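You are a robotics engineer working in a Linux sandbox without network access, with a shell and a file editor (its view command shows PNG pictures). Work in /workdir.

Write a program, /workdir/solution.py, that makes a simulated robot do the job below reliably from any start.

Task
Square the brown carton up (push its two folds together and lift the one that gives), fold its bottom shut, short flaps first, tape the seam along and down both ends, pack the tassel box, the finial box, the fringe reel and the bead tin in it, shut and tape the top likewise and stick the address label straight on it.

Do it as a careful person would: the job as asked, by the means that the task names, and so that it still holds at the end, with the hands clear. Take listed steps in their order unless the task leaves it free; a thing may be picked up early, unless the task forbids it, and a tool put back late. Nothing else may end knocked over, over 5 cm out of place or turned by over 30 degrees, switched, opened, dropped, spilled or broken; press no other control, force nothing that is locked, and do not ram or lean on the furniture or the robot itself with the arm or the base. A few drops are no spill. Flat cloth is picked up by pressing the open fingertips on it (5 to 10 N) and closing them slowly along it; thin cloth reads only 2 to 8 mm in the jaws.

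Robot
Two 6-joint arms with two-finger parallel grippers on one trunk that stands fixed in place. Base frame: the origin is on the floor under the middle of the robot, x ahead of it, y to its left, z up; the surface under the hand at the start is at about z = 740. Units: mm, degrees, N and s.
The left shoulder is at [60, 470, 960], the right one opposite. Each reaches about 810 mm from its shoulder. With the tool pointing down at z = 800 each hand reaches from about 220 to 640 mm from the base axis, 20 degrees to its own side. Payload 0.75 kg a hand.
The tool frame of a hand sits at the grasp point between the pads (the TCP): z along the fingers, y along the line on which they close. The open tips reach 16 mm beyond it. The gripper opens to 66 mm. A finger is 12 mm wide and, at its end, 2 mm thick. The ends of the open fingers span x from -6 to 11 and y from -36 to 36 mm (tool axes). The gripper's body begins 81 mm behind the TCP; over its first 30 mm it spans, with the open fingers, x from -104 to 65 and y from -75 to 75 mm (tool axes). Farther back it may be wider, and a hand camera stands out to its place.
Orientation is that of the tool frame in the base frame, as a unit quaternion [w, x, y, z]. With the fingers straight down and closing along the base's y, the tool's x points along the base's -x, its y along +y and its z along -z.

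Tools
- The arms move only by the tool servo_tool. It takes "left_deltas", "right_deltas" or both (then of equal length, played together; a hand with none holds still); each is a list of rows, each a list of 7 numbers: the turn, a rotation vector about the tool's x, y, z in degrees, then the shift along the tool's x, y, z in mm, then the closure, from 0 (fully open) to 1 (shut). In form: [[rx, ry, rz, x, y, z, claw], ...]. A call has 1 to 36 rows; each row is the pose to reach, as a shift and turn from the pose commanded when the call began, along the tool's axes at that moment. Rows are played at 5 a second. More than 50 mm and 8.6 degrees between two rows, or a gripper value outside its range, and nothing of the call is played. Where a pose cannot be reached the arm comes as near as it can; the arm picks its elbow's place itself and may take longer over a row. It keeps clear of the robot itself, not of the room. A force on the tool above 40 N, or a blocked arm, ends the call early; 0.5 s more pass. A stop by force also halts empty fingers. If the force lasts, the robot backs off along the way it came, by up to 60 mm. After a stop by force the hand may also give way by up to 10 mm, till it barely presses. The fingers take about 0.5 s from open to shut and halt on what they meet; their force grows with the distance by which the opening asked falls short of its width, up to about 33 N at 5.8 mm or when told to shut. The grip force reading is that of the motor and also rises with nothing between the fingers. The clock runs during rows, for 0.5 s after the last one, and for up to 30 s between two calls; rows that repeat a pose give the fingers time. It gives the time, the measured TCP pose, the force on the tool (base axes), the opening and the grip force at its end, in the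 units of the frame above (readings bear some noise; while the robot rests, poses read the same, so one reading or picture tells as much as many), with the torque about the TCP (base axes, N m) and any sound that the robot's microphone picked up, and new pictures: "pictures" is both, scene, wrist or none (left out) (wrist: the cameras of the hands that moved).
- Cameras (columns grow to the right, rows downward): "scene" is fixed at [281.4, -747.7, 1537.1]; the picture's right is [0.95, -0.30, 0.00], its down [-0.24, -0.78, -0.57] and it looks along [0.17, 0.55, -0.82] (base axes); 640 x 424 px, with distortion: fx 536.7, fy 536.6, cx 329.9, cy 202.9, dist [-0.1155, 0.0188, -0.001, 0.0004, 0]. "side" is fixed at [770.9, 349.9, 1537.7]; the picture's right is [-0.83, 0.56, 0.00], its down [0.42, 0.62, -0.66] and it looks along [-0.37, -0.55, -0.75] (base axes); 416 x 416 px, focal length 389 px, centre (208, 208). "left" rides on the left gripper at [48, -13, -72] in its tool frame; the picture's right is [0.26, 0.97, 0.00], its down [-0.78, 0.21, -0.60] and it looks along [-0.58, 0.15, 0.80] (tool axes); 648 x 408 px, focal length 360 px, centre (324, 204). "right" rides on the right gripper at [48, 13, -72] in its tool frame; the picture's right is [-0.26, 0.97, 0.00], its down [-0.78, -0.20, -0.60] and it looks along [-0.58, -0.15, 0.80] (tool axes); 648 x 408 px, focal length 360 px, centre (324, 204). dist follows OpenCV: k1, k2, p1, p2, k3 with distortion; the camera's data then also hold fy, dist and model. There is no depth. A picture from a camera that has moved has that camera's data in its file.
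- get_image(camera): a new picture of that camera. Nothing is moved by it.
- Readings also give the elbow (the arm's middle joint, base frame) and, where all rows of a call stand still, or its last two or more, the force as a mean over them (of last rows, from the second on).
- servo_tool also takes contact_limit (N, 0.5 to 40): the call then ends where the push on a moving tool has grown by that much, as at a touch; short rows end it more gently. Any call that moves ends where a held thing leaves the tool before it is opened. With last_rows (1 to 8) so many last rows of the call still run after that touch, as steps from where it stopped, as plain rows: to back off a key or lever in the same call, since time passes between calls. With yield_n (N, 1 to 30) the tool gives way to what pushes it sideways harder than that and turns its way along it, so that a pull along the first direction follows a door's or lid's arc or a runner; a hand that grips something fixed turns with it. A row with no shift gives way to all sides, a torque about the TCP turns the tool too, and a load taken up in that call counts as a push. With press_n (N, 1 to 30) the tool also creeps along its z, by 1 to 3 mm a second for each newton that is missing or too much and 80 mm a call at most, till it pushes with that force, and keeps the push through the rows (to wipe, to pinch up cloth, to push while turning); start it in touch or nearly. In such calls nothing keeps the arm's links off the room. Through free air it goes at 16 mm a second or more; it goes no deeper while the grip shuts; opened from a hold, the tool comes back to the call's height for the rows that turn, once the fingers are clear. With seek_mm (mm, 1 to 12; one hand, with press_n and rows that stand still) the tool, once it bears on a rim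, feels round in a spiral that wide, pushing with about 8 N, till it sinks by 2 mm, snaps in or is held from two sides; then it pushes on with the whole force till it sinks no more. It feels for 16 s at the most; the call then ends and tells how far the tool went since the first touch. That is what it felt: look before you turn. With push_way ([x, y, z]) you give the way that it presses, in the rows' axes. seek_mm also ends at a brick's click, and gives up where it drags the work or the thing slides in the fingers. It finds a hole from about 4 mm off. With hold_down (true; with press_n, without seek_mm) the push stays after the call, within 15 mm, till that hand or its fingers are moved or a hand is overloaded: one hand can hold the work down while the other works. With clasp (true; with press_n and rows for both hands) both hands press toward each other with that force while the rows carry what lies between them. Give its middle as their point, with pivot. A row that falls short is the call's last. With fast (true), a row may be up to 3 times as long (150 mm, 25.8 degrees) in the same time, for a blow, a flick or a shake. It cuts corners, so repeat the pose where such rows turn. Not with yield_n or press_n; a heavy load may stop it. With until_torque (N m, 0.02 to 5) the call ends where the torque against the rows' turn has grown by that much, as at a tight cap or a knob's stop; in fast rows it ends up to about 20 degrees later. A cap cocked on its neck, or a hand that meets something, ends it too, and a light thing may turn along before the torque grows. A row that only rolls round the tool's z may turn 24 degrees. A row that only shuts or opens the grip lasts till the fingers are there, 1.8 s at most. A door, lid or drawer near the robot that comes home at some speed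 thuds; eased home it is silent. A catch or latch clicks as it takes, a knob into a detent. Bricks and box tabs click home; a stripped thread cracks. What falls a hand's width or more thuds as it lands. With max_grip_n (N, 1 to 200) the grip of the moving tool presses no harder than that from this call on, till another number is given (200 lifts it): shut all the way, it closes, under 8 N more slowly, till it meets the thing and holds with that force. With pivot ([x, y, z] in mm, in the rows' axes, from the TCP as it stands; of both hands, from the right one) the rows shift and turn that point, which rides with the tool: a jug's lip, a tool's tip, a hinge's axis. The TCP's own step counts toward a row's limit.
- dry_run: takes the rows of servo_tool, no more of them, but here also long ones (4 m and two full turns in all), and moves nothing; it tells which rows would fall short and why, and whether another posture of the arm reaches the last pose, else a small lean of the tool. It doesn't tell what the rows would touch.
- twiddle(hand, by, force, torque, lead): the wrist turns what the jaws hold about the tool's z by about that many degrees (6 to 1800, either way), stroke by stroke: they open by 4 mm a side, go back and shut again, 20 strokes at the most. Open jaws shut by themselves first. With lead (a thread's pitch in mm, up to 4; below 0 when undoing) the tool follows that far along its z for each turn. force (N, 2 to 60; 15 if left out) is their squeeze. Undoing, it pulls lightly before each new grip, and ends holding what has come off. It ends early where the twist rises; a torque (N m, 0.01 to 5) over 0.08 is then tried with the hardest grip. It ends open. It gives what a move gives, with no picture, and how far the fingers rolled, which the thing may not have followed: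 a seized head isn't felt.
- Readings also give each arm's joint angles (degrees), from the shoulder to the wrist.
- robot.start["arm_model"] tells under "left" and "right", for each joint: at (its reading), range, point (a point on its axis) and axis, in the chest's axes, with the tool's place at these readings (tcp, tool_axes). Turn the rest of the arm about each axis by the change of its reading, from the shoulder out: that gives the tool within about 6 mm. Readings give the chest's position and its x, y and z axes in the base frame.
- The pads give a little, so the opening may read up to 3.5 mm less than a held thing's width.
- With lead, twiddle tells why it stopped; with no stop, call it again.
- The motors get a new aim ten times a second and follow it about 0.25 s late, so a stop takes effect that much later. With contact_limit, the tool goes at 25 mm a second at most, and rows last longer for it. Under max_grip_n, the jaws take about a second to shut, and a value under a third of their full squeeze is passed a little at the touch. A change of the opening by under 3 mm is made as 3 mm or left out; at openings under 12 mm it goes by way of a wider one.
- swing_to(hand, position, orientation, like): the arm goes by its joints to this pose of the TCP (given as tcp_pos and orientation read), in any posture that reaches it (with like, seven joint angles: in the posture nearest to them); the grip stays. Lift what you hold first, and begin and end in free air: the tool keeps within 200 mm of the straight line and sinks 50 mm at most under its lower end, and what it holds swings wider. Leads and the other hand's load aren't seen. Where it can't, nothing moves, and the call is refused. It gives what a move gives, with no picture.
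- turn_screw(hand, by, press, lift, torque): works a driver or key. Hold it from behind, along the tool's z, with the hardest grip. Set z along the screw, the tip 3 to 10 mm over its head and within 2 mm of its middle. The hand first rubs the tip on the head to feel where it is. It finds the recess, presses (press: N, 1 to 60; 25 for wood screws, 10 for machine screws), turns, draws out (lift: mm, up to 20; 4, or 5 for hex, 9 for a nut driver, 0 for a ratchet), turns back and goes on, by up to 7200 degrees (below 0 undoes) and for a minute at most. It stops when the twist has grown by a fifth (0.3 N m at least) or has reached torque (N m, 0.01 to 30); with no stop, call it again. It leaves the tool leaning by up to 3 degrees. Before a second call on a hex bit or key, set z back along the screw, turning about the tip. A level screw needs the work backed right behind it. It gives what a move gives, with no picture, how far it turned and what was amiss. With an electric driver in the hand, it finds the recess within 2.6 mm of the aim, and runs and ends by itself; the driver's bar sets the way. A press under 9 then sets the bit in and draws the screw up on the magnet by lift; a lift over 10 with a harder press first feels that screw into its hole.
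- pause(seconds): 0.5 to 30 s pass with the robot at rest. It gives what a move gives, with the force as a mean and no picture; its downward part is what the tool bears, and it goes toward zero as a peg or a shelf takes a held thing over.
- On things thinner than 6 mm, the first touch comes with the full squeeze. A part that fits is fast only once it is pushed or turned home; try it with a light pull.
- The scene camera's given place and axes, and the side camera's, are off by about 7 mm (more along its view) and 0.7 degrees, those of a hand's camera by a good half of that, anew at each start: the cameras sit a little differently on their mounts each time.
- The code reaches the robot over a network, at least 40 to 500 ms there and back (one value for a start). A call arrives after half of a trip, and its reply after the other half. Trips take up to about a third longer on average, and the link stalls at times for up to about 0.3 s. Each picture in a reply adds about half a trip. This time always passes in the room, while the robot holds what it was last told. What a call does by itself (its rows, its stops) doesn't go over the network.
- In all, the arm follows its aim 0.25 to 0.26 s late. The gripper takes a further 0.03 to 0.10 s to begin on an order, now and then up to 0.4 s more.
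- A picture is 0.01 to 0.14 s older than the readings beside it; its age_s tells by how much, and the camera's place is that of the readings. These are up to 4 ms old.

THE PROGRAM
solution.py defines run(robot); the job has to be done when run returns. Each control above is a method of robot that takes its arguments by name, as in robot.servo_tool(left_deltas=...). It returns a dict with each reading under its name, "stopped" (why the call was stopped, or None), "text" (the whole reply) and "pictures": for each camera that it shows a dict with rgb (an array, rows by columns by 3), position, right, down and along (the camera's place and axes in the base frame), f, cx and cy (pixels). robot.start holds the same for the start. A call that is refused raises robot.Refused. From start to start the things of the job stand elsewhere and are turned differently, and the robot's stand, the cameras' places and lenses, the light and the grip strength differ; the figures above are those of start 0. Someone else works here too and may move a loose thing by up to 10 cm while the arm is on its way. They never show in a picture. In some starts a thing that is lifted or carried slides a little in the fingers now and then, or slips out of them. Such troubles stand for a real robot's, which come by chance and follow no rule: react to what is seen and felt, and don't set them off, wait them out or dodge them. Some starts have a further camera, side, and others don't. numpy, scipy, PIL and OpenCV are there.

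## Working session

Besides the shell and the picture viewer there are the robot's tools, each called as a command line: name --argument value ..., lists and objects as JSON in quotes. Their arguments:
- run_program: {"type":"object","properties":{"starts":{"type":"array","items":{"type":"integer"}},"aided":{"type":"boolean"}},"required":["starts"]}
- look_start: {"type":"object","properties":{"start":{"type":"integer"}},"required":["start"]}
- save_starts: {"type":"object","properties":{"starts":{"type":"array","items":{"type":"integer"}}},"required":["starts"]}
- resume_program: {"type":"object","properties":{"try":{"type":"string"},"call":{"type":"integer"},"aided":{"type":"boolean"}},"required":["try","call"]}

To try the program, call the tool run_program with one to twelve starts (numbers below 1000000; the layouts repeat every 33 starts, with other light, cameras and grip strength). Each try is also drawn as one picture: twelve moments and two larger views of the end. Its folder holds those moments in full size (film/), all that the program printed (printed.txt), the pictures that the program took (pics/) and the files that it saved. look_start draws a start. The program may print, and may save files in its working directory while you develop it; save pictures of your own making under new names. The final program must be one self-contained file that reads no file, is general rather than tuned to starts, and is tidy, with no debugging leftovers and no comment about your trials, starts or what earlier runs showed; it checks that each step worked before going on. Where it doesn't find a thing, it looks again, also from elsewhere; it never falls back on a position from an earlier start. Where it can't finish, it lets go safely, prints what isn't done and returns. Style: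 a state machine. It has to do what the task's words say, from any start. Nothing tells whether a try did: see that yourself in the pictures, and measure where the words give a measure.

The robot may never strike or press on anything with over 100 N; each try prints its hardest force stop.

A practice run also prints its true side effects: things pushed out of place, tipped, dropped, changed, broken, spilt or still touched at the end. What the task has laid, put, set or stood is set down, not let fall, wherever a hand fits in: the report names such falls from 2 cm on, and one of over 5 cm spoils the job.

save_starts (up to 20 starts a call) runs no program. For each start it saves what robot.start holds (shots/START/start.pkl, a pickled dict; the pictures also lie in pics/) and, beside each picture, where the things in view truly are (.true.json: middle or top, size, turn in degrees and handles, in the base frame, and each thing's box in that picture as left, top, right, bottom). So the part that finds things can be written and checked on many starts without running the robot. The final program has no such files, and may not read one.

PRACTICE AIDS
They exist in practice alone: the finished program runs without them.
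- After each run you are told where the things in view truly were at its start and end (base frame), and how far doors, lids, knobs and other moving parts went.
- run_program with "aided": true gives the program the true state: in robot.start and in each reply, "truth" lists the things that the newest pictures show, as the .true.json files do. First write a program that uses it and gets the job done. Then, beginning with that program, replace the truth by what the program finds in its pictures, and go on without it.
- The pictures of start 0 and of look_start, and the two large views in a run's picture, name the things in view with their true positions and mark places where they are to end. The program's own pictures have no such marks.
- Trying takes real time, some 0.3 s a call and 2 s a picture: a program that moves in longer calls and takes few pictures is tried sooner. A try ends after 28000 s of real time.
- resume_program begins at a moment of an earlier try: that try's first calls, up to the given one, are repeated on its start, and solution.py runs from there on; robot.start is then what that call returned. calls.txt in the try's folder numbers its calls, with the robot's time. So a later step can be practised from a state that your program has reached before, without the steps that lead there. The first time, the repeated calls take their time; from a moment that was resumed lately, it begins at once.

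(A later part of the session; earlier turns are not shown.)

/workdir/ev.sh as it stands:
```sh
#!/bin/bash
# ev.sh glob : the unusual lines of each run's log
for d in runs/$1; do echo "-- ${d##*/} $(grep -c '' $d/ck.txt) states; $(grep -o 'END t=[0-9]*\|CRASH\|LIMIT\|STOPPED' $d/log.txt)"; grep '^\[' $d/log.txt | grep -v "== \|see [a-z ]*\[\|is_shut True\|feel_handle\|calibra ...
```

run_program --starts '[205,209,210,211,212,213,214,215,216,217,218,219]'

```text
start 205: the program ran to its end; ended at 935 s after 351 calls; force stops 0; side effects: none; picture: runs/098_start205/film.png
truly, at the start (base frame, mm): brown carton middle [461.0, -154.0, 742.0], turned -98.0 degrees; tassel box middle [345.0, 43.0, 755.0], turned 170.0 degrees; brown carton inside top [417.0, -148.0, 828.0], turned -98.0 degrees; finial box middle [318.0, 248.0, 757.0], turned 74.0 degrees; fringe reel middle [439.0, 51.0, 759.0], turned 179.0 degrees; bead tin middle [434.0, 250.0, 757.0], turned -46.0 degrees; address label middle [546.0, 135.0, 815.0], turned -65.0 degrees; label feeder middle [570.0, 146.0, 777.0], turned -65.0 degrees; brown carton left bottom flap middle [376.0, -107.0, 749.0], turned to 0.0 degrees (shut 90.0, open 0.0); brown carton front bottom flap middle [368.0, -141.0, 742.0], turned to 0.0 degrees (shut 90.0, open 0.0); brown carton left wall middle [465.0, -119.0, 749.0], turned to 2.0 degrees (shut 90.0, open 0.0); brown carton back bottom flap middle [345.0, -310.0, 752.0], turned to 0.0 degrees (shut 90.0, open 0.0); brown carton back wall middle [438.0, -322.0, 752.0], turned to 178.0 degrees (shut 90.0, open 0.0); brown carton left top flap middle [555.0, -131.0, 749.0], turned to 0.0 degrees (shut 90.0, open 0.0); brown carton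 right bottom flap middle [344.0, -345.0, 745.0], turned to -0.0 degrees (shut 90.0, open 0.0); brown carton front top flap middle [554.0, -167.0, 742.0], turned to 0.0 degrees (shut 90.0, open 0.0)
truly, at the end (base frame, mm): brown carton middle [450.0, -96.0, 792.0], turned -47.0 degrees; tassel box middle [413.0, -126.0, 762.0], turned 131.0 degrees; brown carton inside top [386.0, -156.0, 748.0], turned -47.0 degrees; finial box middle [356.0, -180.0, 764.0], turned 133.0 degrees; fringe reel middle [420.0, -120.0, 796.0], turned 161.0 degrees; address label middle [407.0, -117.0, 845.0], turned -137.0 degrees; brown carton right top flap middle [440.0, -210.0, 839.0], turned to 90.0 degrees (shut 90.0, open 0.0); brown carton back top flap middle [351.0, -182.0, 843.0], turned to 90.3 degrees (shut 90.0, open 0.0); red tape gun middle [490.0, -526.0, 769.0], turned -5.0 degrees; brown carton right wall middle [468.0, -243.0, 792.0], turned to 91.7 degrees (shut 90.0, open 0.0); brown carton back wall middle [320.0, -211.0, 792.0], turned to 88.3 degrees (shut 90.0, open 0.0); brown carton front top flap middle [418.0, -126.0, 843.0], turned to 90.3 degrees (shut 90.0, open 0.0); label feeder middle [570.0, 146.0, 777.0], turned -65.0 degrees; brown carton left top flap middle [330.0, -97.0, 838.0], turned to 91.9 degrees (shut 90.0, open 0.0); brown carton back bottom flap middle [351.0, -182.0, 742.0], turned to 90.0 degrees (shut 90.0, open 0.0)
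truly, parts that move: brown carton left bottom flap turns from 90 (shut) to 0 (open) degrees: 0 at the start, 0 to 167.4 on the way, 89.7 at the end; brown carton front bottom flap turns from 90 (shut) to 0 (open) degrees: 0 at the start, 0 to 90.3 on the way, 90 at the end; brown carton left wall turns from 90 (shut) to 0 (open) degrees: 2 at the start, 2 to 135 on the way, 91.7 at the end; brown carton back bottom flap turns from 90 (shut) to 0 (open) degrees: 0 at the start, 0 to 90.3 on the way, 90 at the end; brown carton back wall turns from 90 (shut) to 0 (open) degrees: 178 at the start, 45 to 178 on the way, 88.3 at the end; brown carton left top flap turns from 90 (shut) to 0 (open) degrees: 0 at the start, 0 to 166.9 on the way, 91.9 at the end; brown carton right bottom flap turns from 90 (shut) to 0 (open) degrees: -0 at the start, -0 to 158.9 on the way, 89.7 at the end; brown carton front top flap turns from 90 (shut) to 0 (open) degrees: 0 at the start, 0 to 90.3 on the way, 90.3 at the end

start 209: the program ran to its end; ended at 857 s after 378 calls; force stops 0; side effects: none; picture: runs/098_start209/film.png
truly, at the start (base frame, mm): brown carton middle [362.0, -247.0, 742.0], turned -94.0 degrees; tassel box middle [318.0, 35.0, 755.0], turned -85.0 degrees; brown carton inside top [318.0, -245.0, 828.0], turned -94.0 degrees; finial box middle [367.0, 208.0, 757.0], turned 102.0 degrees; fringe reel middle [466.0, -31.0, 759.0], turned -88.0 degrees; bead tin middle [419.0, 108.0, 757.0], turned 124.0 degrees; address label middle [574.0, 25.0, 815.0], turned -71.0 degrees; brown carton left wall middle [365.0, -212.0, 749.0], turned to 2.0 degrees (shut 90.0, open 0.0); brown carton left top flap middle [454.0, -218.0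, 749.0], turned to 0.0 degrees (shut 90.0, open 0.0); brown carton left bottom flap middle [275.0, -207.0, 749.0], turned to 0.0 degrees (shut 90.0, open 0.0); brown carton front top flap middle [456.0, -253.0, 742.0], turned to 0.0 degrees (shut 90.0, open 0.0); brown carton front bottom flap middle [269.0, -241.0, 742.0], turned to 0.0 degrees (shut 90.0, open 0.0); brown carton back wall middle [352.0, -417.0, 752.0], turned to 178.0 degrees (shut 90.0, open 0.0); brown carton back top flap middle [445.0, -423.0, 752.0], turned to 0.0 degrees (shut 90.0, open 0.0); brown carton back bottom flap middle [258.0, -411.0, 752.0], turned to 0.0 degrees (shut 90.0, open 0.0); brown carton right wall middle [349.0, -452.0, 745.0], turned to 2.0 degrees (shut 90.0, open 0.0)
truly, at the end (base frame, mm): brown carton middle [451.0, -148.0, 792.0], turned -49.0 degrees; tassel box middle [423.0, -178.0, 762.0], turned -55.0 degrees; brown carton inside top [385.0, -204.0, 748.0], turned -49.0 degrees; finial box middle [358.0, -232.0, 763.0], turned 131.0 degrees; fringe reel middle [422.0, -178.0, 796.0], turned -92.0 degrees; bead tin middle [353.0, -229.0, 797.0], turned 120.0 degrees; address label middle [410.0, -171.0, 845.0], turned -140.0 degrees; brown carton right top flap middle [436.0, -262.0, 839.0], turned to 90.0 degrees (shut 90.0, open 0.0); brown carton back top flap middle [349.0, -230.0, 843.0], turned to 90.3 degrees (shut 90.0, open 0.0); brown carton right wall middle [463.0, -295.0, 792.0], turned to 91.3 degrees (shut 90.0, open 0.0); brown carton back wall middle [317.0, -258.0, 792.0], turned to 88.7 degrees (shut 90.0, open 0.0); brown carton front top flap middle [418.0, -176.0, 843.0], turned to 90.3 degrees (shut 90.0, open 0.0); red tape gun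 middle [550.0, -632.0, 769.0], turned -11.0 degrees; brown carton right bottom flap middle [436.0, -262.0, 745.0], turned to 89.7 degrees (shut 90.0, open 0.0); brown carton left top flap middle [332.0, -144.0, 838.0], turned to 91.2 degrees (shut 90.0, open 0.0); brown carton back bottom flap middle [349.0, -230.0, 742.0], turned to 90.0 degrees (shut 90.0, open 0.0)
truly, parts that move: brown carton left wall turns from 90 (shut) to 0 (open) degrees: 2 at the start, 2 to 135 on the way, 91.3 at the end; brown carton left top flap turns from 90 (shut) to 0 (open) degrees: 0 at the start, 0 to 167.9 on the way, 91.2 at the end; brown carton left bottom flap turns from 90 (shut) to 0 (open) degrees: 0 at the start, 0 to 168.1 on the way, 89.7 at the end; brown carton front top flap turns from 90 (shut) to 0 (open) degrees: 0 at the start, 0 to 90.3 on the way, 90.3 at the end; brown carton front bottom flap turns from 90 (shut) to 0 (open) degrees: 0 at the start, 0 to 90.3 on the way, 90 at the end; brown carton back wall turns from 90 (shut) to 0 (open) degrees: 178 at the start, 45 to 178 on the way, 88.7 at the end; brown carton back top flap turns from 90 (shut) to 0 (open) degrees: 0 at the start, -4.2 to 90.3 on the way, 90.3 at the end; brown carton back bottom flap turns from 90 (shut) to 0 (open) degrees: 0 at the start, 0 to 90.3 on the way, 90 at the end

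start 210: the program ran to its end; ended at 813 s after 354 calls; force stops 0; side effects: none; picture: runs/098_start210/film.png
truly, at the start (base frame, mm): brown carton middle [435.0, -215.0, 742.0], turned -90.0 degrees; tassel box middle [320.0, -10.0, 755.0], turned -2.0 degrees; brown carton inside top [390.0, -215.0, 828.0], turned -90.0 degrees; finial box middle [325.0, 75.0, 757.0], turned 3.0 degrees; fringe reel middle [303.0, 159.0, 759.0], turned -68.0 degrees; bead tin middle [405.0, 177.0, 757.0], turned 175.0 degrees; address label middle [540.0, 30.0, 815.0], turned -90.0 degrees; brown carton back wall middle [435.0, -385.0, 752.0], turned to 178.0 degrees (shut 90.0, open 0.0); brown carton back bottom flap middle [341.0, -385.0, 752.0], turned to 0.0 degrees (shut 90.0, open 0.0); brown carton front bottom flap middle [341.0, -215.0, 742.0], turned to 0.0 degrees (shut 90.0, open 0.0); brown carton left wall middle [435.0, -180.0, 749.0], turned to 2.0 degrees (shut 90.0, open 0.0); brown carton left bottom flap middle [345.0, -180.0, 749.0], turned to 0.0 degrees (shut 90.0, open 0.0); brown carton right bottom flap middle [345.0, -420.0, 745.0], turned to -0.0 degrees (shut 90.0, open 0.0); brown carton back top flap middle [529.0, -385.0, 752.0], turned to 0.0 degrees (shut 90.0, open 0.0); brown carton front top flap middle [529.0, -215.0, 742.0], turned to 0.0 degrees (shut 90.0, open 0.0); brown carton left top flap middle [525.0, -180.0, 749.0], turned to 0.0 degrees (shut 90.0, open 0.0)
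truly, at the end (base frame, mm): brown carton middle [450.0, -97.0, 792.0], turned -44.0 degrees; tassel box middle [422.0, -125.0, 762.0], turned -53.0 degrees; brown carton inside top [389.0, -159.0, 748.0], turned -44.0 degrees; finial box middle [363.0, -190.0, 763.0], turned -45.0 degrees; fringe reel middle [423.0, -120.0, 796.0], turned -67.0 degrees; address label middle [408.0, -122.0, 845.0], turned -134.0 degrees; brown carton right top flap middle [445.0, -212.0, 839.0], turned to 90.0 degrees (shut 90.0, open 0.0); brown carton back top flap middle [356.0, -188.0, 843.0], turned to 90.2 degrees (shut 90.0, open 0.0); brown carton back wall middle [326.0, -219.0, 792.0], turned to 88.9 degrees (shut 90.0, open 0.0); brown carton right wall middle [475.0, -243.0, 792.0], turned to 91.1 degrees (shut 90.0, open 0.0); red tape gun middle [461.0, -634.0, 769.0], turned 4.0 degrees; brown carton front top flap middle [420.0, -128.0, 843.0], turned to 90.3 degrees (shut 90.0, open 0.0); brown carton left top flap middle [331.0, -104.0, 838.0], turned to 90.9 degrees (shut 90.0, open 0.0); brown carton back bottom flap middle [356.0, -188.0, 742.0], turned to 90.0 degrees (shut 90.0, open 0.0)
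truly, parts that move: brown carton back wall turns from 90 (shut) to 0 (open) degrees: 178 at the start, 45 to 178 on the way, 88.9 at the end; brown carton back bottom flap turns from 90 (shut) to 0 (open) degrees: 0 at the start, 0 to 90.3 on the way, 90 at the end; brown carton front bottom flap turns from 90 (shut) to 0 (open) degrees: 0 at the start, 0 to 90.3 on the way, 90 at the end; brown carton left wall turns from 90 (shut) to 0 (open) degrees: 2 at the start, 2 to 135 on the way, 91.1 at the end; brown carton left bottom flap turns from 90 (shut) to 0 (open) degrees: 0 at the start, 0 to 167.6 on the way, 89.7 at the end; brown carton right bottom flap turns from 90 (shut) to 0 (open) degrees: -0 at the start, -0 to 159.2 on the way, 89.7 at the end; brown carton back top flap turns from 90 (shut) to 0 (open) degrees: 0 at the start, -3.5 to 90.3 on the way, 90.2 at the end; brown carton front top flap turns from 90 (shut) to 0 (open) degrees: 0 at the start, 0 to 90.3 on the way, 90.3 at the end

start 211: the program ran to its end; ended at 1118 s after 459 calls; force stops 0; side effects: none; picture: runs/098_start211/film.png
truly, at the start (base frame, mm): brown carton middle [443.0, -169.0, 742.0], turned -89.0 degrees; tassel box middle [393.0, 243.0, 755.0], turned -72.0 degrees; brown carton inside top [398.0, -169.0, 828.0], turned -89.0 degrees; finial box middle [361.0, 32.0, 757.0], turned -76.0 degrees; fringe reel middle [445.0, 4.0, 759.0], turned -127.0 degrees; bead tin middle [447.0, 101.0, 757.0], turned -93.0 degrees; address label middle [576.0, 50.0, 815.0], turned -71.0 degrees; brown carton front bottom flap middle [349.0, -170.0, 742.0], turned to 0.0 degrees (shut 90.0, open 0.0); brown carton left bottom flap middle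 [352.0, -135.0, 749.0], turned to 0.0 degrees (shut 90.0, open 0.0); brown carton back bottom flap middle [351.0, -340.0, 752.0], turned to 0.0 degrees (shut 90.0, open 0.0); brown carton left wall middle [442.0, -134.0, 749.0], turned to 2.0 degrees (shut 90.0, open 0.0); brown carton back wall middle [444.0, -339.0, 752.0], turned to 178.0 degrees (shut 90.0, open 0.0); label feeder middle [601.0, 58.0, 777.0], turned -71.0 degrees; brown carton left top flap middle [532.0, -133.0, 749.0], turned to 0.0 degrees (shut 90.0, open 0.0); brown carton front top flap middle [536.0, -168.0, 742.0], turned to 0.0 degrees (shut 90.0, open 0.0); brown carton back top flap middle [538.0, -338.0, 752.0], turned to 0.0 degrees (shut 90.0, open 0.0)
truly, at the end (base frame, mm): brown carton middle [447.0, -141.0, 792.0], turned -48.0 degrees; tassel box middle [412.0, -171.0, 762.0], turned -48.0 degrees; brown carton inside top [383.0, -199.0, 748.0], turned -48.0 degrees; finial box middle [351.0, -224.0, 763.0], turned -49.0 degrees; fringe reel middle [416.0, -166.0, 796.0], turned -132.0 degrees; bead tin middle [352.0, -220.0, 797.0], turned -96.0 degrees; address label middle [405.0, -161.0, 845.0], turned -138.0 degrees; brown carton right top flap middle [434.0, -255.0, 839.0], turned to 90.0 degrees (shut 90.0, open 0.0); brown carton back top flap middle [347.0, -224.0, 843.0], turned to 90.3 degrees (shut 90.0, open 0.0); brown carton right wall middle [462.0, -288.0, 792.0], turned to 91.6 degrees (shut 90.0, open 0.0); brown carton back wall middle [314.0, -253.0, 792.0], turned to 88.4 degrees (shut 90.0, open 0.0); red tape gun middle [533.0, -613.0, 769.0], turned 22.0 degrees; brown carton front top flap middle [415.0, -170.0, 843.0], turned to 90.3 degrees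 (shut 90.0, open 0.0); brown carton left top flap middle [328.0, -139.0, 838.0], turned to 91.8 degrees (shut 90.0, open 0.0); brown carton back bottom flap middle [347.0, -224.0, 742.0], turned to 90.0 degrees (shut 90.0, open 0.0)
truly, parts that move: brown carton front bottom flap turns from 90 (shut) to 0 (open) degrees: 0 at the start, 0 to 90.3 on the way, 90 at the end; brown carton left bottom flap turns from 90 (shut) to 0 (open) degrees: 0 at the start, 0 to 167.5 on the way, 89.7 at the end; brown carton back bottom flap turns from 90 (shut) to 0 (open) degrees: 0 at the start, 0 to 90.5 on the way, 90 at the end; brown carton left wall turns from 90 (shut) to 0 (open) degrees: 2 at the start, 2 to 135 on the way, 91.6 at the end; brown carton back wall turns from 90 (shut) to 0 (open) degrees: 178 at the start, 45 to 178 on the way, 88.4 at the end; brown carton left top flap turns from 90 (shut) to 0 (open) degrees: 0 at the start, 0 to 167.2 on the way, 91.8 at the end; brown carton front top flap turns from 90 (shut) to 0 (open) degrees: 0 at the start, 0 to 90.3 on the way, 90.3 at the end; brown carton back top flap turns from 90 (shut) to 0 (open) degrees: 0 at the start, -3 to 90.3 on the way, 90.3 at the end

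start 212: the program ran to its end; ended at 978 s after 369 calls; force stops 0; side effects: none; picture: runs/098_start212/film.png
truly, at the start (base frame, mm): brown carton middle [402.0, -228.0, 742.0], turned -81.0 degrees; tassel box middle [303.0, -23.0, 755.0], turned -83.0 degrees; brown carton inside top [358.0, -236.0, 828.0], turned -81.0 degrees; finial box middle [299.0, 90.0, 757.0], turned -127.0 degrees; fringe reel middle [419.0, -32.0, 759.0], turned 16.0 degrees; bead tin middle [392.0, 109.0, 757.0], turned -77.0 degrees; address label middle [541.0, 40.0, 815.0], turned -122.0 degrees; brown carton back bottom flap middle [337.0, -411.0, 752.0], turned to 0.0 degrees (shut 90.0, open 0.0); brown carton back wall middle [430.0, -396.0, 752.0], turned to 178.0 degrees (shut 90.0, open 0.0); brown carton right bottom flap middle [347.0, -445.0, 745.0], turned to -0.0 degrees (shut 90.0, open 0.0); brown carton front bottom flap middle [310.0, -244.0, 742.0], turned to 0.0 degrees (shut 90.0, open 0.0); brown carton right wall middle [436.0, -431.0, 745.0], turned to 2.0 degrees (shut 90.0, open 0.0); brown carton left bottom flap middle [308.0, -208.0, 749.0], turned to 0.0 degrees (shut 90.0, open 0.0); brown carton left wall middle [396.0, -194.0, 749.0], turned to 2.0 degrees (shut 90.0, open 0.0); brown carton back top flap middle [522.0, -381.0, 752.0], turned to 0.0 degrees (shut 90.0, open 0.0); brown carton front top flap middle [495.0, -213.0, 742.0], turned to 0.0 degrees (shut 90.0, open 0.0)
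truly, at the end (base frame, mm): brown carton middle [463.0, -103.0, 792.0], turned -43.0 degrees; tassel box middle [430.0, -137.0, 762.0], turned -46.0 degrees; brown carton inside top [404.0, -167.0, 748.0], turned -43.0 degrees; finial box middle [377.0, -193.0, 763.0], turned -43.0 degrees; fringe reel middle [432.0, -131.0, 796.0], turned 35.0 degrees; bead tin middle [375.0, -192.0, 797.0], turned -74.0 degrees; address label middle [420.0, -128.0, 845.0], turned -133.0 degrees; brown carton right top flap middle [460.0, -218.0, 839.0], turned to 90.0 degrees (shut 90.0, open 0.0); brown carton back top flap middle [370.0, -195.0, 843.0], turned to 90.3 degrees (shut 90.0, open 0.0); red tape gun middle [489.0, -591.0, 769.0], turned 28.0 degrees; brown carton back wall middle [341.0, -227.0, 792.0], turned to 88.4 degrees (shut 90.0, open 0.0); brown carton right wall middle [491.0, -248.0, 792.0], turned to 91.6 degrees (shut 90.0, open 0.0); brown carton front top flap middle [434.0, -135.0, 843.0], turned to 90.3 degrees (shut 90.0, open 0.0); brown carton left top flap middle [344.0, -112.0, 837.0], turned to 92.2 degrees (shut 90.0, open 0.0); brown carton back bottom flap middle [370.0, -195.0, 742.0], turned to 90.0 degrees (shut 90.0, open 0.0)
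truly, parts that move: brown carton back bottom flap turns from 90 (shut) to 0 (open) degrees: 0 at the start, 0 to 90.3 on the way, 90 at the end; brown carton back wall turns from 90 (shut) to 0 (open) degrees: 178 at the start, 45 to 178 on the way, 88.4 at the end; brown carton right bottom flap turns from 90 (shut) to 0 (open) degrees: -0 at the start, -0 to 158.7 on the way, 89.7 at the end; brown carton front bottom flap turns from 90 (shut) to 0 (open) degrees: 0 at the start, 0 to 90.3 on the way, 90 at the end; brown carton right wall turns from 90 (shut) to 0 (open) degrees: 2 at the start, 2 to 135 on the way, 91.6 at the end; brown carton left bottom flap turns from 90 (shut) to 0 (open) degrees: 0 at the start, 0 to 167.6 on the way, 89.7 at the end; brown carton left wall turns from 90 (shut) to 0 (open) degrees: 2 at the start, 2 to 135 on the way, 91.6 at the end; brown carton back top flap turns from 90 (shut) to 0 (open) degrees: 0 at the start, -1.9 to 90.3 on the way, 90.3 at the end

start 213: the program ran to its end; ended at 872 s after 370 calls; force stops 0; side effects: none; picture: runs/098_start213/film.png
truly, at the start (base frame, mm): brown carton middle [516.0, -202.0, 742.0], turned -85.0 degrees; tassel box middle [286.0, 12.0, 755.0], turned 88.0 degrees; brown carton inside top [472.0, -206.0, 828.0], turned -85.0 degrees; finial box middle [379.0, 65.0, 757.0], turned 19.0 degrees; fringe reel middle [445.0, -22.0, 759.0], turned -8.0 degrees; bead tin middle [445.0, 197.0, 757.0], turned -27.0 degrees; address label middle [573.0, 31.0, 815.0], turned -83.0 degrees; brown carton front bottom flap middle [423.0, -210.0, 742.0], turned to 0.0 degrees (shut 90.0, open 0.0); brown carton back bottom flap middle [437.0,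 -380.0, 752.0], turned to 0.0 degrees (shut 90.0, open 0.0); brown carton left bottom flap middle [424.0, -175.0, 749.0], turned to 0.0 degrees (shut 90.0, open 0.0); brown carton right bottom flap middle [444.0, -414.0, 745.0], turned to -0.0 degrees (shut 90.0, open 0.0); brown carton back wall middle [531.0, -372.0, 752.0], turned to 178.0 degrees (shut 90.0, open 0.0); brown carton left wall middle [513.0, -167.0, 749.0], turned to 2.0 degrees (shut 90.0, open 0.0); brown carton right wall middle [533.0, -407.0, 745.0], turned to 2.0 degrees (shut 90.0, open 0.0); brown carton front top flap middle [610.0, -195.0, 742.0], turned to 0.0 degrees (shut 90.0, open 0.0); brown carton left top flap middle [603.0, -160.0, 749.0], turned to 0.0 degrees (shut 90.0, open 0.0)
truly, at the end (base frame, mm): brown carton middle [447.0, -97.0, 792.0], turned -48.0 degrees; tassel box middle [417.0, -124.0, 762.0], turned 129.0 degrees; brown carton inside top [383.0, -155.0, 748.0], turned -48.0 degrees; finial box middle [354.0, -181.0, 763.0], turned -45.0 degrees; fringe reel middle [420.0, -118.0, 796.0], turned -67.0 degrees; bead tin middle [353.0, -177.0, 797.0], turned -45.0 degrees; address label middle [403.0, -119.0, 845.0], turned -138.0 degrees; brown carton right top flap middle [435.0, -211.0, 839.0], turned to 90.0 degrees (shut 90.0, open 0.0); brown carton back top flap middle [348.0, -182.0, 843.0], turned to 90.3 degrees (shut 90.0, open 0.0); brown carton right wall middle [464.0, -244.0, 792.0], turned to 91.3 degrees (shut 90.0, open 0.0); brown carton back wall middle [316.0, -211.0, 792.0], turned to 88.7 degrees (shut 90.0, open 0.0); brown carton front top flap middle [415.0, -126.0, 843.0], turned to 90.3 degrees (shut 90.0, open 0.0); red tape gun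 middle [508.0, -640.0, 769.0], turned 8.0 degrees; brown carton right bottom flap middle [435.0, -211.0, 745.0], turned to 89.7 degrees (shut 90.0, open 0.0); brown carton left top flap middle [328.0, -96.0, 838.0], turned to 91.4 degrees (shut 90.0, open 0.0); brown carton back bottom flap middle [348.0, -182.0, 742.0], turned to 90.0 degrees (shut 90.0, open 0.0)
truly, parts that move: brown carton front bottom flap turns from 90 (shut) to 0 (open) degrees: 0 at the start, 0 to 90.3 on the way, 90 at the end; brown carton back bottom flap turns from 90 (shut) to 0 (open) degrees: 0 at the start, 0 to 90.3 on the way, 90 at the end; brown carton left bottom flap turns from 90 (shut) to 0 (open) degrees: 0 at the start, 0 to 167.7 on the way, 89.7 at the end; brown carton right bottom flap turns from 90 (shut) to 0 (open) degrees: -0 at the start, -0 to 158.9 on the way, 89.7 at the end; brown carton back wall turns from 90 (shut) to 0 (open) degrees: 178 at the start, 45 to 178 on the way, 88.7 at the end; brown carton left wall turns from 90 (shut) to 0 (open) degrees: 2 at the start, 2 to 135 on the way, 91.3 at the end; brown carton right wall turns from 90 (shut) to 0 (open) degrees: 2 at the start, 2 to 135 on the way, 91.3 at the end; brown carton front top flap turns from 90 (shut) to 0 (open) degrees: 0 at the start, 0 to 90.3 on the way, 90.3 at the end

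start 214: the program ran to its end; ended at 806 s after 355 calls; force stops 0; side effects: none; picture: runs/098_start214/film.png
truly, at the start (base frame, mm): brown carton middle [361.0, -197.0, 742.0], turned -76.0 degrees; tassel box middle [317.0, 7.0, 755.0], turned 57.0 degrees; brown carton inside top [318.0, -208.0, 828.0], turned -76.0 degrees; finial box middle [318.0, 140.0, 757.0], turned -17.0 degrees; fringe reel middle [426.0, 39.0, 759.0], turned -143.0 degrees; bead tin middle [419.0, 237.0, 757.0], turned -19.0 degrees; address label middle [559.0, 98.0, 815.0], turned -79.0 degrees; label feeder middle [584.0, 103.0, 777.0], turned -79.0 degrees; brown carton left bottom flap middle [265.0, -185.0, 749.0], turned to 0.0 degrees (shut 90.0, open 0.0); brown carton left wall middle [353.0, -163.0, 749.0], turned to 2.0 degrees (shut 90.0, open 0.0); brown carton front bottom flap middle [270.0, -220.0, 742.0], turned to 0.0 degrees (shut 90.0, open 0.0); brown carton left top flap middle [440.0, -141.0, 749.0], turned to 0.0 degrees (shut 90.0, open 0.0); brown carton front top flap middle [452.0, -175.0, 742.0], turned to 0.0 degrees (shut 90.0, open 0.0); brown carton back bottom flap middle [311.0, -385.0, 752.0], turned to 0.0 degrees (shut 90.0, open 0.0); brown carton back wall middle [402.0, -362.0, 752.0], turned to 178.0 degrees (shut 90.0, open 0.0); brown carton right bottom flap middle [323.0, -418.0, 745.0], turned to -0.0 degrees (shut 90.0, open 0.0)
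truly, at the end (base frame, mm): brown carton middle [450.0, -100.0, 792.0], turned -47.0 degrees; tassel box middle [415.0, -134.0, 762.0], turned 127.0 degrees; brown carton inside top [387.0, -159.0, 748.0], turned -47.0 degrees; finial box middle [358.0, -186.0, 763.0], turned -47.0 degrees; fringe reel middle [424.0, -125.0, 796.0], turned -146.0 degrees; address label middle [407.0, -122.0, 845.0], turned -137.0 degrees; brown carton right top flap middle [439.0, -215.0, 839.0], turned to 90.0 degrees (shut 90.0, open 0.0); brown carton back top flap middle [352.0, -186.0, 843.0], turned to 90.2 degrees (shut 90.0, open 0.0); brown carton right wall middle [468.0, -247.0, 792.0], turned to 91.3 degrees (shut 90.0, open 0.0); brown carton back wall middle [320.0, -215.0, 792.0], turned to 88.7 degrees (shut 90.0, open 0.0); red tape gun middle [503.0, -595.0, 769.0], turned 7.0 degrees; brown carton front top flap middle [419.0, -130.0, 843.0], turned to 90.3 degrees (shut 90.0, open 0.0); brown carton left top flap middle [331.0, -101.0, 838.0], turned to 91.2 degrees (shut 90.0, open 0.0); brown carton back bottom flap middle [352.0, -186.0, 742.0], turned to 90.0 degrees (shut 90.0, open 0.0); label feeder middle [584.0, 103.0, 777.0], turned -79.0 degrees
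truly, parts that move: brown carton left bottom flap turns from 90 (shut) to 0 (open) degrees: 0 at the start, 0 to 167.8 on the way, 89.7 at the end; brown carton left wall turns from 90 (shut) to 0 (open) degrees: 2 at the start, 2 to 135 on the way, 91.3 at the end; brown carton front bottom flap turns from 90 (shut) to 0 (open) degrees: 0 at the start, 0 to 90.3 on the way, 90 at the end; brown carton left top flap turns from 90 (shut) to 0 (open) degrees: 0 at the start, 0 to 167.8 on the way, 91.2 at the end; brown carton front top flap turns from 90 (shut) to 0 (open) degrees: 0 at the start, 0 to 90.3 on the way, 90.3 at the end; brown carton back bottom flap turns from 90 (shut) to 0 (open) degrees: 0 at the start, 0 to 90.3 on the way, 90 at the end; brown carton back wall turns from 90 (shut) to 0 (open) degrees: 178 at the start, 45 to 178 on the way, 88.7 at the end; brown carton right bottom flap turns from 90 (shut) to 0 (open) degrees: -0 at the start, -0 to 159.1 on the way, 89.7 at the end

start 215: the program ran to its end; ended at 922 s after 340 calls; force stops 0; side effects: none; picture: runs/098_start215/film.png
truly, at the start (base frame, mm): brown carton middle [425.0, -108.0, 742.0], turned -88.0 degrees; tassel box middle [306.0, 80.0, 755.0], turned -57.0 degrees; brown carton inside top [381.0, -110.0, 828.0], turned -88.0 degrees; finial box middle [469.0, 182.0, 757.0], turned -80.0 degrees; fringe reel middle [482.0, 82.0, 759.0], turned 108.0 degrees; bead tin middle [311.0, 283.0, 757.0], turned -62.0 degrees; address label middle [579.0, 127.0, 815.0], turned -79.0 degrees; brown carton left bottom flap middle [334.0, -76.0, 749.0], turned to 0.0 degrees (shut 90.0, open 0.0); brown carton front bottom flap middle [332.0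, -112.0, 742.0], turned to 0.0 degrees (shut 90.0, open 0.0); brown carton left wall middle [424.0, -73.0, 749.0], turned to 2.0 degrees (shut 90.0, open 0.0); label feeder middle [605.0, 132.0, 777.0], turned -79.0 degrees; brown carton back bottom flap middle [338.0, -281.0, 752.0], turned to 0.0 degrees (shut 90.0, open 0.0); brown carton back wall middle [432.0, -278.0, 752.0], turned to 178.0 degrees (shut 90.0, open 0.0); brown carton right bottom flap middle [344.0, -316.0, 745.0], turned to -0.0 degrees (shut 90.0, open 0.0); brown carton left top flap middle [514.0, -69.0, 749.0], turned to 0.0 degrees (shut 90.0, open 0.0); brown carton front top flap middle [519.0, -104.0, 742.0], turned to 0.0 degrees (shut 90.0, open 0.0)
truly, at the end (base frame, mm): brown carton middle [455.0, -93.0, 792.0], turned -44.0 degrees; tassel box middle [425.0, -122.0, 762.0], turned -45.0 degrees; brown carton inside top [395.0, -156.0, 748.0], turned -44.0 degrees; finial box middle [367.0, -183.0, 763.0], turned -43.0 degrees; fringe reel middle [424.0, -120.0, 796.0], turned 115.0 degrees; bead tin middle [365.0, -179.0, 797.0], turned -119.0 degrees; address label middle [414.0, -117.0, 845.0], turned -134.0 degrees; brown carton right top flap middle [450.0, -208.0, 839.0], turned to 90.0 degrees (shut 90.0, open 0.0); brown carton back top flap middle [360.0, -184.0, 843.0], turned to 90.3 degrees (shut 90.0, open 0.0); brown carton back wall middle [330.0, -215.0, 792.0], turned to 88.3 degrees (shut 90.0, open 0.0); brown carton right wall middle [480.0, -239.0, 792.0], turned to 91.7 degrees (shut 90.0, open 0.0); red tape gun middle [537.0, -540.0, 769.0], turned -17.0 degrees; brown carton front top flap middle [425.0, -125.0, 843.0], turned to 90.3 degrees (shut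 90.0, open 0.0); brown carton right bottom flap middle [450.0, -208.0, 745.0], turned to 89.7 degrees (shut 90.0, open 0.0); brown carton left top flap middle [335.0, -100.0, 837.0], turned to 92.3 degrees (shut 90.0, open 0.0); brown carton back bottom flap middle [360.0, -184.0, 742.0], turned to 90.0 degrees (shut 90.0, open 0.0)
truly, parts that move: brown carton left bottom flap turns from 90 (shut) to 0 (open) degrees: 0 at the start, 0 to 167.6 on the way, 89.7 at the end; brown carton front bottom flap turns from 90 (shut) to 0 (open) degrees: 0 at the start, 0 to 90.3 on the way, 90 at the end; brown carton left wall turns from 90 (shut) to 0 (open) degrees: 2 at the start, 2 to 135 on the way, 91.7 at the end; brown carton back bottom flap turns from 90 (shut) to 0 (open) degrees: 0 at the start, 0 to 90.3 on the way, 90 at the end; brown carton back wall turns from 90 (shut) to 0 (open) degrees: 178 at the start, 45 to 178 on the way, 88.3 at the end; brown carton right bottom flap turns from 90 (shut) to 0 (open) degrees: -0 at the start, -0 to 159.2 on the way, 89.7 at the end; brown carton left top flap turns from 90 (shut) to 0 (open) degrees: 0 at the start, 0 to 167 on the way, 92.3 at the end; brown carton front top flap turns from 90 (shut) to 0 (open) degrees: 0 at the start, 0 to 90.3 on the way, 90.3 at the end

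start 216: the program ran to its end; ended at 910 s after 363 calls; force stops 0; side effects: none; picture: runs/098_start216/film.png
truly, at the start (base frame, mm): brown carton middle [435.0, -115.0, 742.0], turned -90.0 degrees; tassel box middle [305.0, 103.0, 755.0], turned 164.0 degrees; brown carton inside top [390.0, -115.0, 828.0], turned -90.0 degrees; finial box middle [437.0, 223.0, 757.0], turned -154.0 degrees; fringe reel middle [431.0, 52.0, 759.0], turned 13.0 degrees; bead tin middle [343.0, 252.0, 757.0], turned -142.0 degrees; address label middle [540.0, 130.0, 815.0], turned -90.0 degrees; brown carton left bottom flap middle [345.0, -80.0, 749.0], turned to 0.0 degrees (shut 90.0, open 0.0); brown carton front bottom flap middle [341.0, -115.0, 742.0], turned to 0.0 degrees (shut 90.0, open 0.0); brown carton left wall middle [435.0, -80.0, 749.0], turned to 2.0 degrees (shut 90.0, open 0.0); label feeder middle [566.0, 130.0, 777.0], turned -90.0 degrees; brown carton back bottom flap middle [341.0, -285.0, 752.0], turned to 0.0 degrees (shut 90.0, open 0.0); brown carton left top flap middle [525.0, -80.0, 749.0], turned to 0.0 degrees (shut 90.0, open 0.0); brown carton back wall middle [435.0, -285.0, 752.0], turned to 178.0 degrees (shut 90.0, open 0.0); brown carton front top flap middle [529.0, -115.0, 742.0], turned to 0.0 degrees (shut 90.0, open 0.0); brown carton right bottom flap middle [345.0, -320.0, 745.0], turned to -0.0 degrees (shut 90.0, open 0.0)
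truly, at the end (base frame, mm): brown carton middle [448.0, -96.0, 792.0], turned -48.0 degrees; tassel box middle [423.0, -122.0, 762.0], turned 131.0 degrees; brown carton inside top [383.0, -154.0, 748.0], turned -48.0 degrees; finial box middle [352.0, -179.0, 763.0], turned 131.0 degrees; fringe reel middle [418.0, -122.0, 796.0], turned 10.0 degrees; bead tin middle [352.0, -178.0, 797.0], turned -117.0 degrees; address label middle [404.0, -118.0, 845.0], turned -139.0 degrees; brown carton right top flap middle [434.0, -210.0, 839.0], turned to 90.1 degrees (shut 90.0, open 0.0); red tape gun middle [462.0, -535.0, 769.0], turned 5.0 degrees; brown carton back top flap middle [347.0, -179.0, 843.0], turned to 90.3 degrees (shut 90.0, open 0.0); brown carton right wall middle [462.0, -243.0, 792.0], turned to 91.4 degrees (shut 90.0, open 0.0); brown carton back wall middle [315.0, -208.0, 792.0], turned to 88.6 degrees (shut 90.0, open 0.0); brown carton front top flap middle [416.0, -125.0, 843.0], turned to 90.3 degrees (shut 90.0, open 0.0); label feeder middle [566.0, 130.0, 777.0], turned -90.0 degrees; brown carton left top flap middle [328.0, -94.0, 838.0], turned to 91.7 degrees (shut 90.0, open 0.0); brown carton back bottom flap middle [347.0, -179.0, 742.0], turned to 90.0 degrees (shut 90.0, open 0.0)
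truly, parts that move: brown carton left bottom flap turns from 90 (shut) to 0 (open) degrees: 0 at the start, 0 to 167.5 on the way, 89.7 at the end; brown carton front bottom flap turns from 90 (shut) to 0 (open) degrees: 0 at the start, 0 to 90.3 on the way, 90 at the end; brown carton left wall turns from 90 (shut) to 0 (open) degrees: 2 at the start, 2 to 135 on the way, 91.4 at the end; brown carton back bottom flap turns from 90 (shut) to 0 (open) degrees: 0 at the start, 0 to 90.3 on the way, 90 at the end; brown carton left top flap turns from 90 (shut) to 0 (open) degrees: 0 at the start, 0 to 167.2 on the way, 91.7 at the end; brown carton back wall turns from 90 (shut) to 0 (open) degrees: 178 at the start, 45 to 178 on the way, 88.6 at the end; brown carton front top flap turns from 90 (shut) to 0 (open) degrees: 0 at the start, 0 to 90.3 on the way, 90.3 at the end; brown carton right bottom flap turns from 90 (shut) to 0 (open) degrees: -0 at the start, -0 to 159.1 on the way, 89.7 at the end

start 217: the program ran to its end; ended at 778 s after 338 calls; force stops 0; side effects: none; picture: runs/098_start217/film.png
truly, at the start (base frame, mm): brown carton middle [414.0, -144.0, 742.0], turned -70.0 degrees; tassel box middle [308.0, 151.0, 755.0], turned 73.0 degrees; brown carton inside top [373.0, -159.0, 828.0], turned -70.0 degrees; finial box middle [297.0, 273.0, 757.0], turned 95.0 degrees; fringe reel middle [405.0, 111.0, 759.0], turned 97.0 degrees; bead tin middle [456.0, 207.0, 757.0], turned -106.0 degrees; address label middle [568.0, 132.0, 815.0], turned -107.0 degrees; brown carton left bottom flap middle [318.0, -141.0, 749.0], turned to 0.0 degrees (shut 90.0, open 0.0); brown carton left wall middle [402.0,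 -111.0, 749.0], turned to 2.0 degrees (shut 90.0, open 0.0); brown carton front bottom flap middle [326.0, -176.0, 742.0], turned to 0.0 degrees (shut 90.0, open 0.0); label feeder middle [593.0, 124.0, 777.0], turned -107.0 degrees; brown carton left top flap middle [487.0, -80.0, 749.0], turned to 0.0 degrees (shut 90.0, open 0.0); brown carton front top flap middle [503.0, -111.0, 742.0], turned to 0.0 degrees (shut 90.0, open 0.0); brown carton back bottom flap middle [384.0, -335.0, 752.0], turned to 0.0 degrees (shut 90.0, open 0.0); brown carton back wall middle [473.0, -303.0, 752.0], turned to 178.0 degrees (shut 90.0, open 0.0); brown carton right bottom flap middle [400.0, -367.0, 745.0], turned to -0.0 degrees (shut 90.0, open 0.0)
truly, at the end (base frame, mm): brown carton middle [445.0, -104.0, 792.0], turned -45.0 degrees; tassel box middle [412.0, -136.0, 762.0], turned 130.0 degrees; brown carton inside top [384.0, -166.0, 748.0], turned -45.0 degrees; finial box middle [356.0, -193.0, 763.0], turned 136.0 degrees; fringe reel middle [414.0, -131.0, 796.0], turned 140.0 degrees; bead tin middle [353.0, -192.0, 797.0], turned -121.0 degrees; address label middle [403.0, -130.0, 845.0], turned -135.0 degrees; red tape gun middle [444.0, -534.0, 769.0], turned 3.0 degrees; brown carton right top flap middle [439.0, -219.0, 839.0], turned to 90.1 degrees (shut 90.0, open 0.0); brown carton back top flap middle [350.0, -194.0, 843.0], turned to 90.3 degrees (shut 90.0, open 0.0); brown carton back wall middle [320.0, -224.0, 792.0], turned to 88.8 degrees (shut 90.0, open 0.0); brown carton right wall middle [468.0, -251.0, 792.0], turned to 91.2 degrees (shut 90.0, open 0.0); brown carton front top flap middle [415.0, -135.0, 843.0], turned to 90.3 degrees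 (shut 90.0, open 0.0); brown carton left top flap middle [326.0, -109.0, 838.0], turned to 91.1 degrees (shut 90.0, open 0.0); brown carton back bottom flap middle [350.0, -194.0, 742.0], turned to 90.0 degrees (shut 90.0, open 0.0); label feeder middle [593.0, 124.0, 777.0], turned -107.0 degrees
truly, parts that move: brown carton left bottom flap turns from 90 (shut) to 0 (open) degrees: 0 at the start, 0 to 167.3 on the way, 89.7 at the end; brown carton left wall turns from 90 (shut) to 0 (open) degrees: 2 at the start, 2 to 135 on the way, 91.2 at the end; brown carton front bottom flap turns from 90 (shut) to 0 (open) degrees: 0 at the start, -0.4 to 90.3 on the way, 90 at the end; brown carton left top flap turns from 90 (shut) to 0 (open) degrees: 0 at the start, 0 to 167.1 on the way, 91.1 at the end; brown carton front top flap turns from 90 (shut) to 0 (open) degrees: 0 at the start, -0.1 to 90.3 on the way, 90.3 at the end; brown carton back bottom flap turns from 90 (shut) to 0 (open) degrees: 0 at the start, -0.5 to 90.3 on the way, 90 at the end; brown carton back wall turns from 90 (shut) to 0 (open) degrees: 178 at the start, 45 to 178 on the way, 88.8 at the end; brown carton right bottom flap turns from 90 (shut) to 0 (open) degrees: -0 at the start, -0 to 158.2 on the way, 89.7 at the end

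start 218: the program ran to its end; ended at 833 s after 347 calls; force stops 0; side effects: none; picture: runs/098_start218/film.png
truly, at the start (base frame, mm): brown carton middle [394.0, -109.0, 742.0], turned -94.0 degrees; tassel box middle [310.0, 131.0, 755.0], turned 99.0 degrees; brown carton inside top [349.0, -106.0, 828.0], turned -94.0 degrees; finial box middle [355.0, 305.0, 757.0], turned 37.0 degrees; fringe reel middle [401.0, 105.0, 759.0], turned -123.0 degrees; bead tin middle [222.0, 140.0, 757.0], turned 107.0 degrees; address label middle [522.0, 163.0, 815.0], turned -76.0 degrees; brown carton back wall middle [383.0, -278.0, 752.0], turned to 178.0 degrees (shut 90.0, open 0.0); brown carton left wall middle [396.0, -74.0, 749.0], turned to 2.0 degrees (shut 90.0, open 0.0); brown carton front bottom flap middle [300.0, -103.0, 742.0], turned to 0.0 degrees (shut 90.0, open 0.0); brown carton back bottom flap middle [289.0, -272.0, 752.0], turned to 0.0 degrees (shut 90.0, open 0.0); brown carton left bottom flap middle [306.0, -68.0, 749.0], turned to 0.0 degrees (shut 90.0, open 0.0); brown carton front top flap middle [487.0, -114.0, 742.0], turned to 0.0 degrees (shut 90.0, open 0.0); brown carton back top flap middle [477.0, -284.0, 752.0], turned to 0.0 degrees (shut 90.0, open 0.0); brown carton right wall middle [381.0, -313.0, 745.0], turned to 2.0 degrees (shut 90.0, open 0.0); brown carton left top flap middle [485.0, -79.0, 749.0], turned to 0.0 degrees (shut 90.0, open 0.0)
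truly, at the end (base frame, mm): brown carton middle [445.0, -84.0, 792.0], turned -43.0 degrees; tassel box middle [416.0, -113.0, 762.0], turned 140.0 degrees; brown carton inside top [386.0, -148.0, 748.0], turned -43.0 degrees; finial box middle [358.0, -177.0, 763.0], turned -41.0 degrees; fringe reel middle [419.0, -109.0, 796.0], turned -116.0 degrees; bead tin middle [358.0, -171.0, 797.0], turned -129.0 degrees; address label middle [402.0, -111.0, 845.0], turned -133.0 degrees; red tape gun middle [409.0, -494.0, 769.0], turned 26.0 degrees; brown carton right top flap middle [443.0, -199.0, 839.0], turned to 90.0 degrees (shut 90.0, open 0.0); brown carton back top flap middle [354.0, -177.0, 843.0], turned to 90.3 degrees (shut 90.0, open 0.0); brown carton back wall middle [324.0, -209.0, 792.0], turned to 88.5 degrees (shut 90.0, open 0.0); brown carton right wall middle [474.0, -229.0, 792.0], turned to 91.5 degrees (shut 90.0, open 0.0); label feeder middle [548.0, 169.0, 777.0], turned -76.0 degrees; brown carton front top flap middle [416.0, -116.0, 843.0], turned to 90.3 degrees (shut 90.0, open 0.0); brown carton left top flap middle [326.0, -94.0, 838.0], turned to 91.9 degrees (shut 90.0, open 0.0); brown carton back bottom flap middle [354.0, -177.0, 742.0], turned to 90.0 degrees (shut 90.0, open 0.0)
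truly, parts that move: brown carton back wall turns from 90 (shut) to 0 (open) degrees: 178 at the start, 45 to 178 on the way, 88.5 at the end; brown carton left wall turns from 90 (shut) to 0 (open) degrees: 2 at the start, 2 to 135 on the way, 91.5 at the end; brown carton front bottom flap turns from 90 (shut) to 0 (open) degrees: 0 at the start, 0 to 90.3 on the way, 90 at the end; brown carton back bottom flap turns from 90 (shut) to 0 (open) degrees: 0 at the start, 0 to 90.3 on the way, 90 at the end; brown carton left bottom flap turns from 90 (shut) to 0 (open) degrees: 0 at the start, 0 to 167.8 on the way, 89.7 at the end; brown carton front top flap turns from 90 (shut) to 0 (open) degrees: 0 at the start, 0 to 90.3 on the way, 90.3 at the end; brown carton back top flap turns from 90 (shut) to 0 (open) degrees: 0 at the start, -4.4 to 90.4 on the way, 90.3 at the end; brown carton right wall turns from 90 (shut) to 0 (open) degrees: 2 at the start, 2 to 135 on the way, 91.5 at the end

start 219: the program ran to its end; ended at 902 s after 340 calls; force stops 0; side effects: none; picture: runs/098_start219/film.png
truly, at the start (base frame, mm): brown carton middle [438.0, -93.0, 742.0], turned -85.0 degrees; tassel box middle [400.0, 104.0, 755.0], turned -61.0 degrees; brown carton inside top [394.0, -97.0, 828.0], turned -85.0 degrees; finial box middle [382.0, 303.0, 757.0], turned -83.0 degrees; fringe reel middle [528.0, 102.0, 759.0], turned -174.0 degrees; bead tin middle [487.0, 220.0, 757.0], turned 124.0 degrees; address label middle [598.0, 219.0, 815.0], turned -76.0 degrees; brown carton left bottom flap middle [345.0, -66.0, 749.0], turned to 0.0 degrees (shut 90.0, open 0.0); brown carton front bottom flap middle [345.0, -102.0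, 742.0], turned to 0.0 degrees (shut 90.0, open 0.0); brown carton left wall middle [435.0, -58.0, 749.0], turned to 2.0 degrees (shut 90.0, open 0.0); brown carton back bottom flap middle [361.0, -271.0, 752.0], turned to 0.0 degrees (shut 90.0, open 0.0); brown carton left top flap middle [524.0, -50.0, 749.0], turned to 0.0 degrees (shut 90.0, open 0.0); brown carton front top flap middle [532.0, -84.0, 742.0], turned to 0.0 degrees (shut 90.0, open 0.0); brown carton back wall middle [454.0, -262.0, 752.0], turned to 178.0 degrees (shut 90.0, open 0.0); brown carton right bottom flap middle [368.0, -306.0, 745.0], turned to -0.0 degrees (shut 90.0, open 0.0); brown carton right wall middle [457.0, -297.0, 745.0], turned to 2.0 degrees (shut 90.0, open 0.0)
truly, at the end (base frame, mm): brown carton middle [455.0, -91.0, 792.0], turned -42.0 degrees; tassel box middle [427.0, -126.0, 762.0], turned -42.0 degrees; brown carton inside top [397.0, -156.0, 748.0], turned -42.0 degrees; finial box middle [373.0, -182.0, 763.0], turned -42.0 degrees; fringe reel middle [426.0, -120.0, 796.0], turned 174.0 degrees; bead tin middle [366.0, -180.0, 797.0], turned 109.0 degrees; address label middle [413.0, -118.0, 845.0], turned -132.0 degrees; brown carton right top flap middle [455.0, -205.0, 839.0], turned to 90.1 degrees (shut 90.0, open 0.0); brown carton back top flap middle [364.0, -184.0, 843.0], turned to 90.3 degrees (shut 90.0, open 0.0); brown carton back wall middle [335.0, -217.0, 792.0], turned to 88.0 degrees (shut 90.0, open 0.0); red tape gun middle [543.0, -460.0, 769.0], turned 14.0 degrees; brown carton right wall middle [486.0, -235.0, 792.0], turned to 92.0 degrees (shut 90.0, open 0.0); brown carton front top flap middle [426.0, -123.0, 843.0], turned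 to 90.3 degrees (shut 90.0, open 0.0); label feeder middle [624.0, 225.0, 777.0], turned -76.0 degrees; brown carton left top flap middle [335.0, -103.0, 837.0], turned to 92.4 degrees (shut 90.0, open 0.0); brown carton back bottom flap middle [364.0, -184.0, 742.0], turned to 90.0 degrees (shut 90.0, open 0.0)
truly, parts that move: brown carton left bottom flap turns from 90 (shut) to 0 (open) degrees: 0 at the start, 0 to 167.8 on the way, 89.7 at the end; brown carton front bottom flap turns from 90 (shut) to 0 (open) degrees: 0 at the start, 0 to 90.3 on the way, 90 at the end; brown carton left wall turns from 90 (shut) to 0 (open) degrees: 2 at the start, 2 to 135 on the way, 92 at the end; brown carton back bottom flap turns from 90 (shut) to 0 (open) degrees: 0 at the start, 0 to 90.3 on the way, 90 at the end; brown carton left top flap turns from 90 (shut) to 0 (open) degrees: 0 at the start, 0 to 168 on the way, 92.4 at the end; brown carton front top flap turns from 90 (shut) to 0 (open) degrees: 0 at the start, -0.1 to 90.3 on the way, 90.3 at the end; brown carton back wall turns from 90 (shut) to 0 (open) degrees: 178 at the start, 45 to 178 on the way, 88 at the end; brown carton right bottom flap turns from 90 (shut) to 0 (open) degrees: -0 at the start, -0 to 159.8 on the way, 89.7 at the end
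```

```bash
cd /workdir; for d in runs/098_*; do echo -n "$d: "; grep -i 'job is done\|not done' $d/log.txt; done; ./ev.sh '098_*' | grep -v "see carton NOT FOUND" | cut -c1-200
```

```text
runs/098_start205: [346] The job is done.
runs/098_start209: [373] The job is done.
runs/098_start210: [349] The job is done.
runs/098_start211: [454] The job is done.
runs/098_start212: [364] The job is done.
runs/098_start213: [365] The job is done.
runs/098_start214: [350] The job is done.
runs/098_start215: [335] The job is done.
runs/098_start216: [358] The job is done.
runs/098_start217: [333] The job is done.
runs/098_start218: [342] The job is done.
runs/098_start219: [335] The job is done.
-- 098_start205 33 states; END t=934
-- 098_start209 35 states; END t=857
-- 098_start210 36 states; END t=813
-- 098_start211 42 states; END t=1118
[172]     tape_seam False
[189]     is_shut False
[315]    see fringe reel NOT FOUND off None  cpu0.5 
-- 098_start212 35 states; END t=978
-- 098_start213 37 states; END t=872
-- 098_start214 34 states; END t=806
-- 098_start215 32 states; END t=922
[41]    see finial box NOT FOUND off None  cpu1.2 
[43]    see finial box NOT FOUND off None  cpu1.0 
[45]    see finial box NOT FOUND off None  cpu1.0 
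-- 098_start216 39 states; END t=910
-- 098_start217 30 states; END t=778
-- 098_start218 33 states; END t=833
-- 098_start219 33 states; END t=902
```

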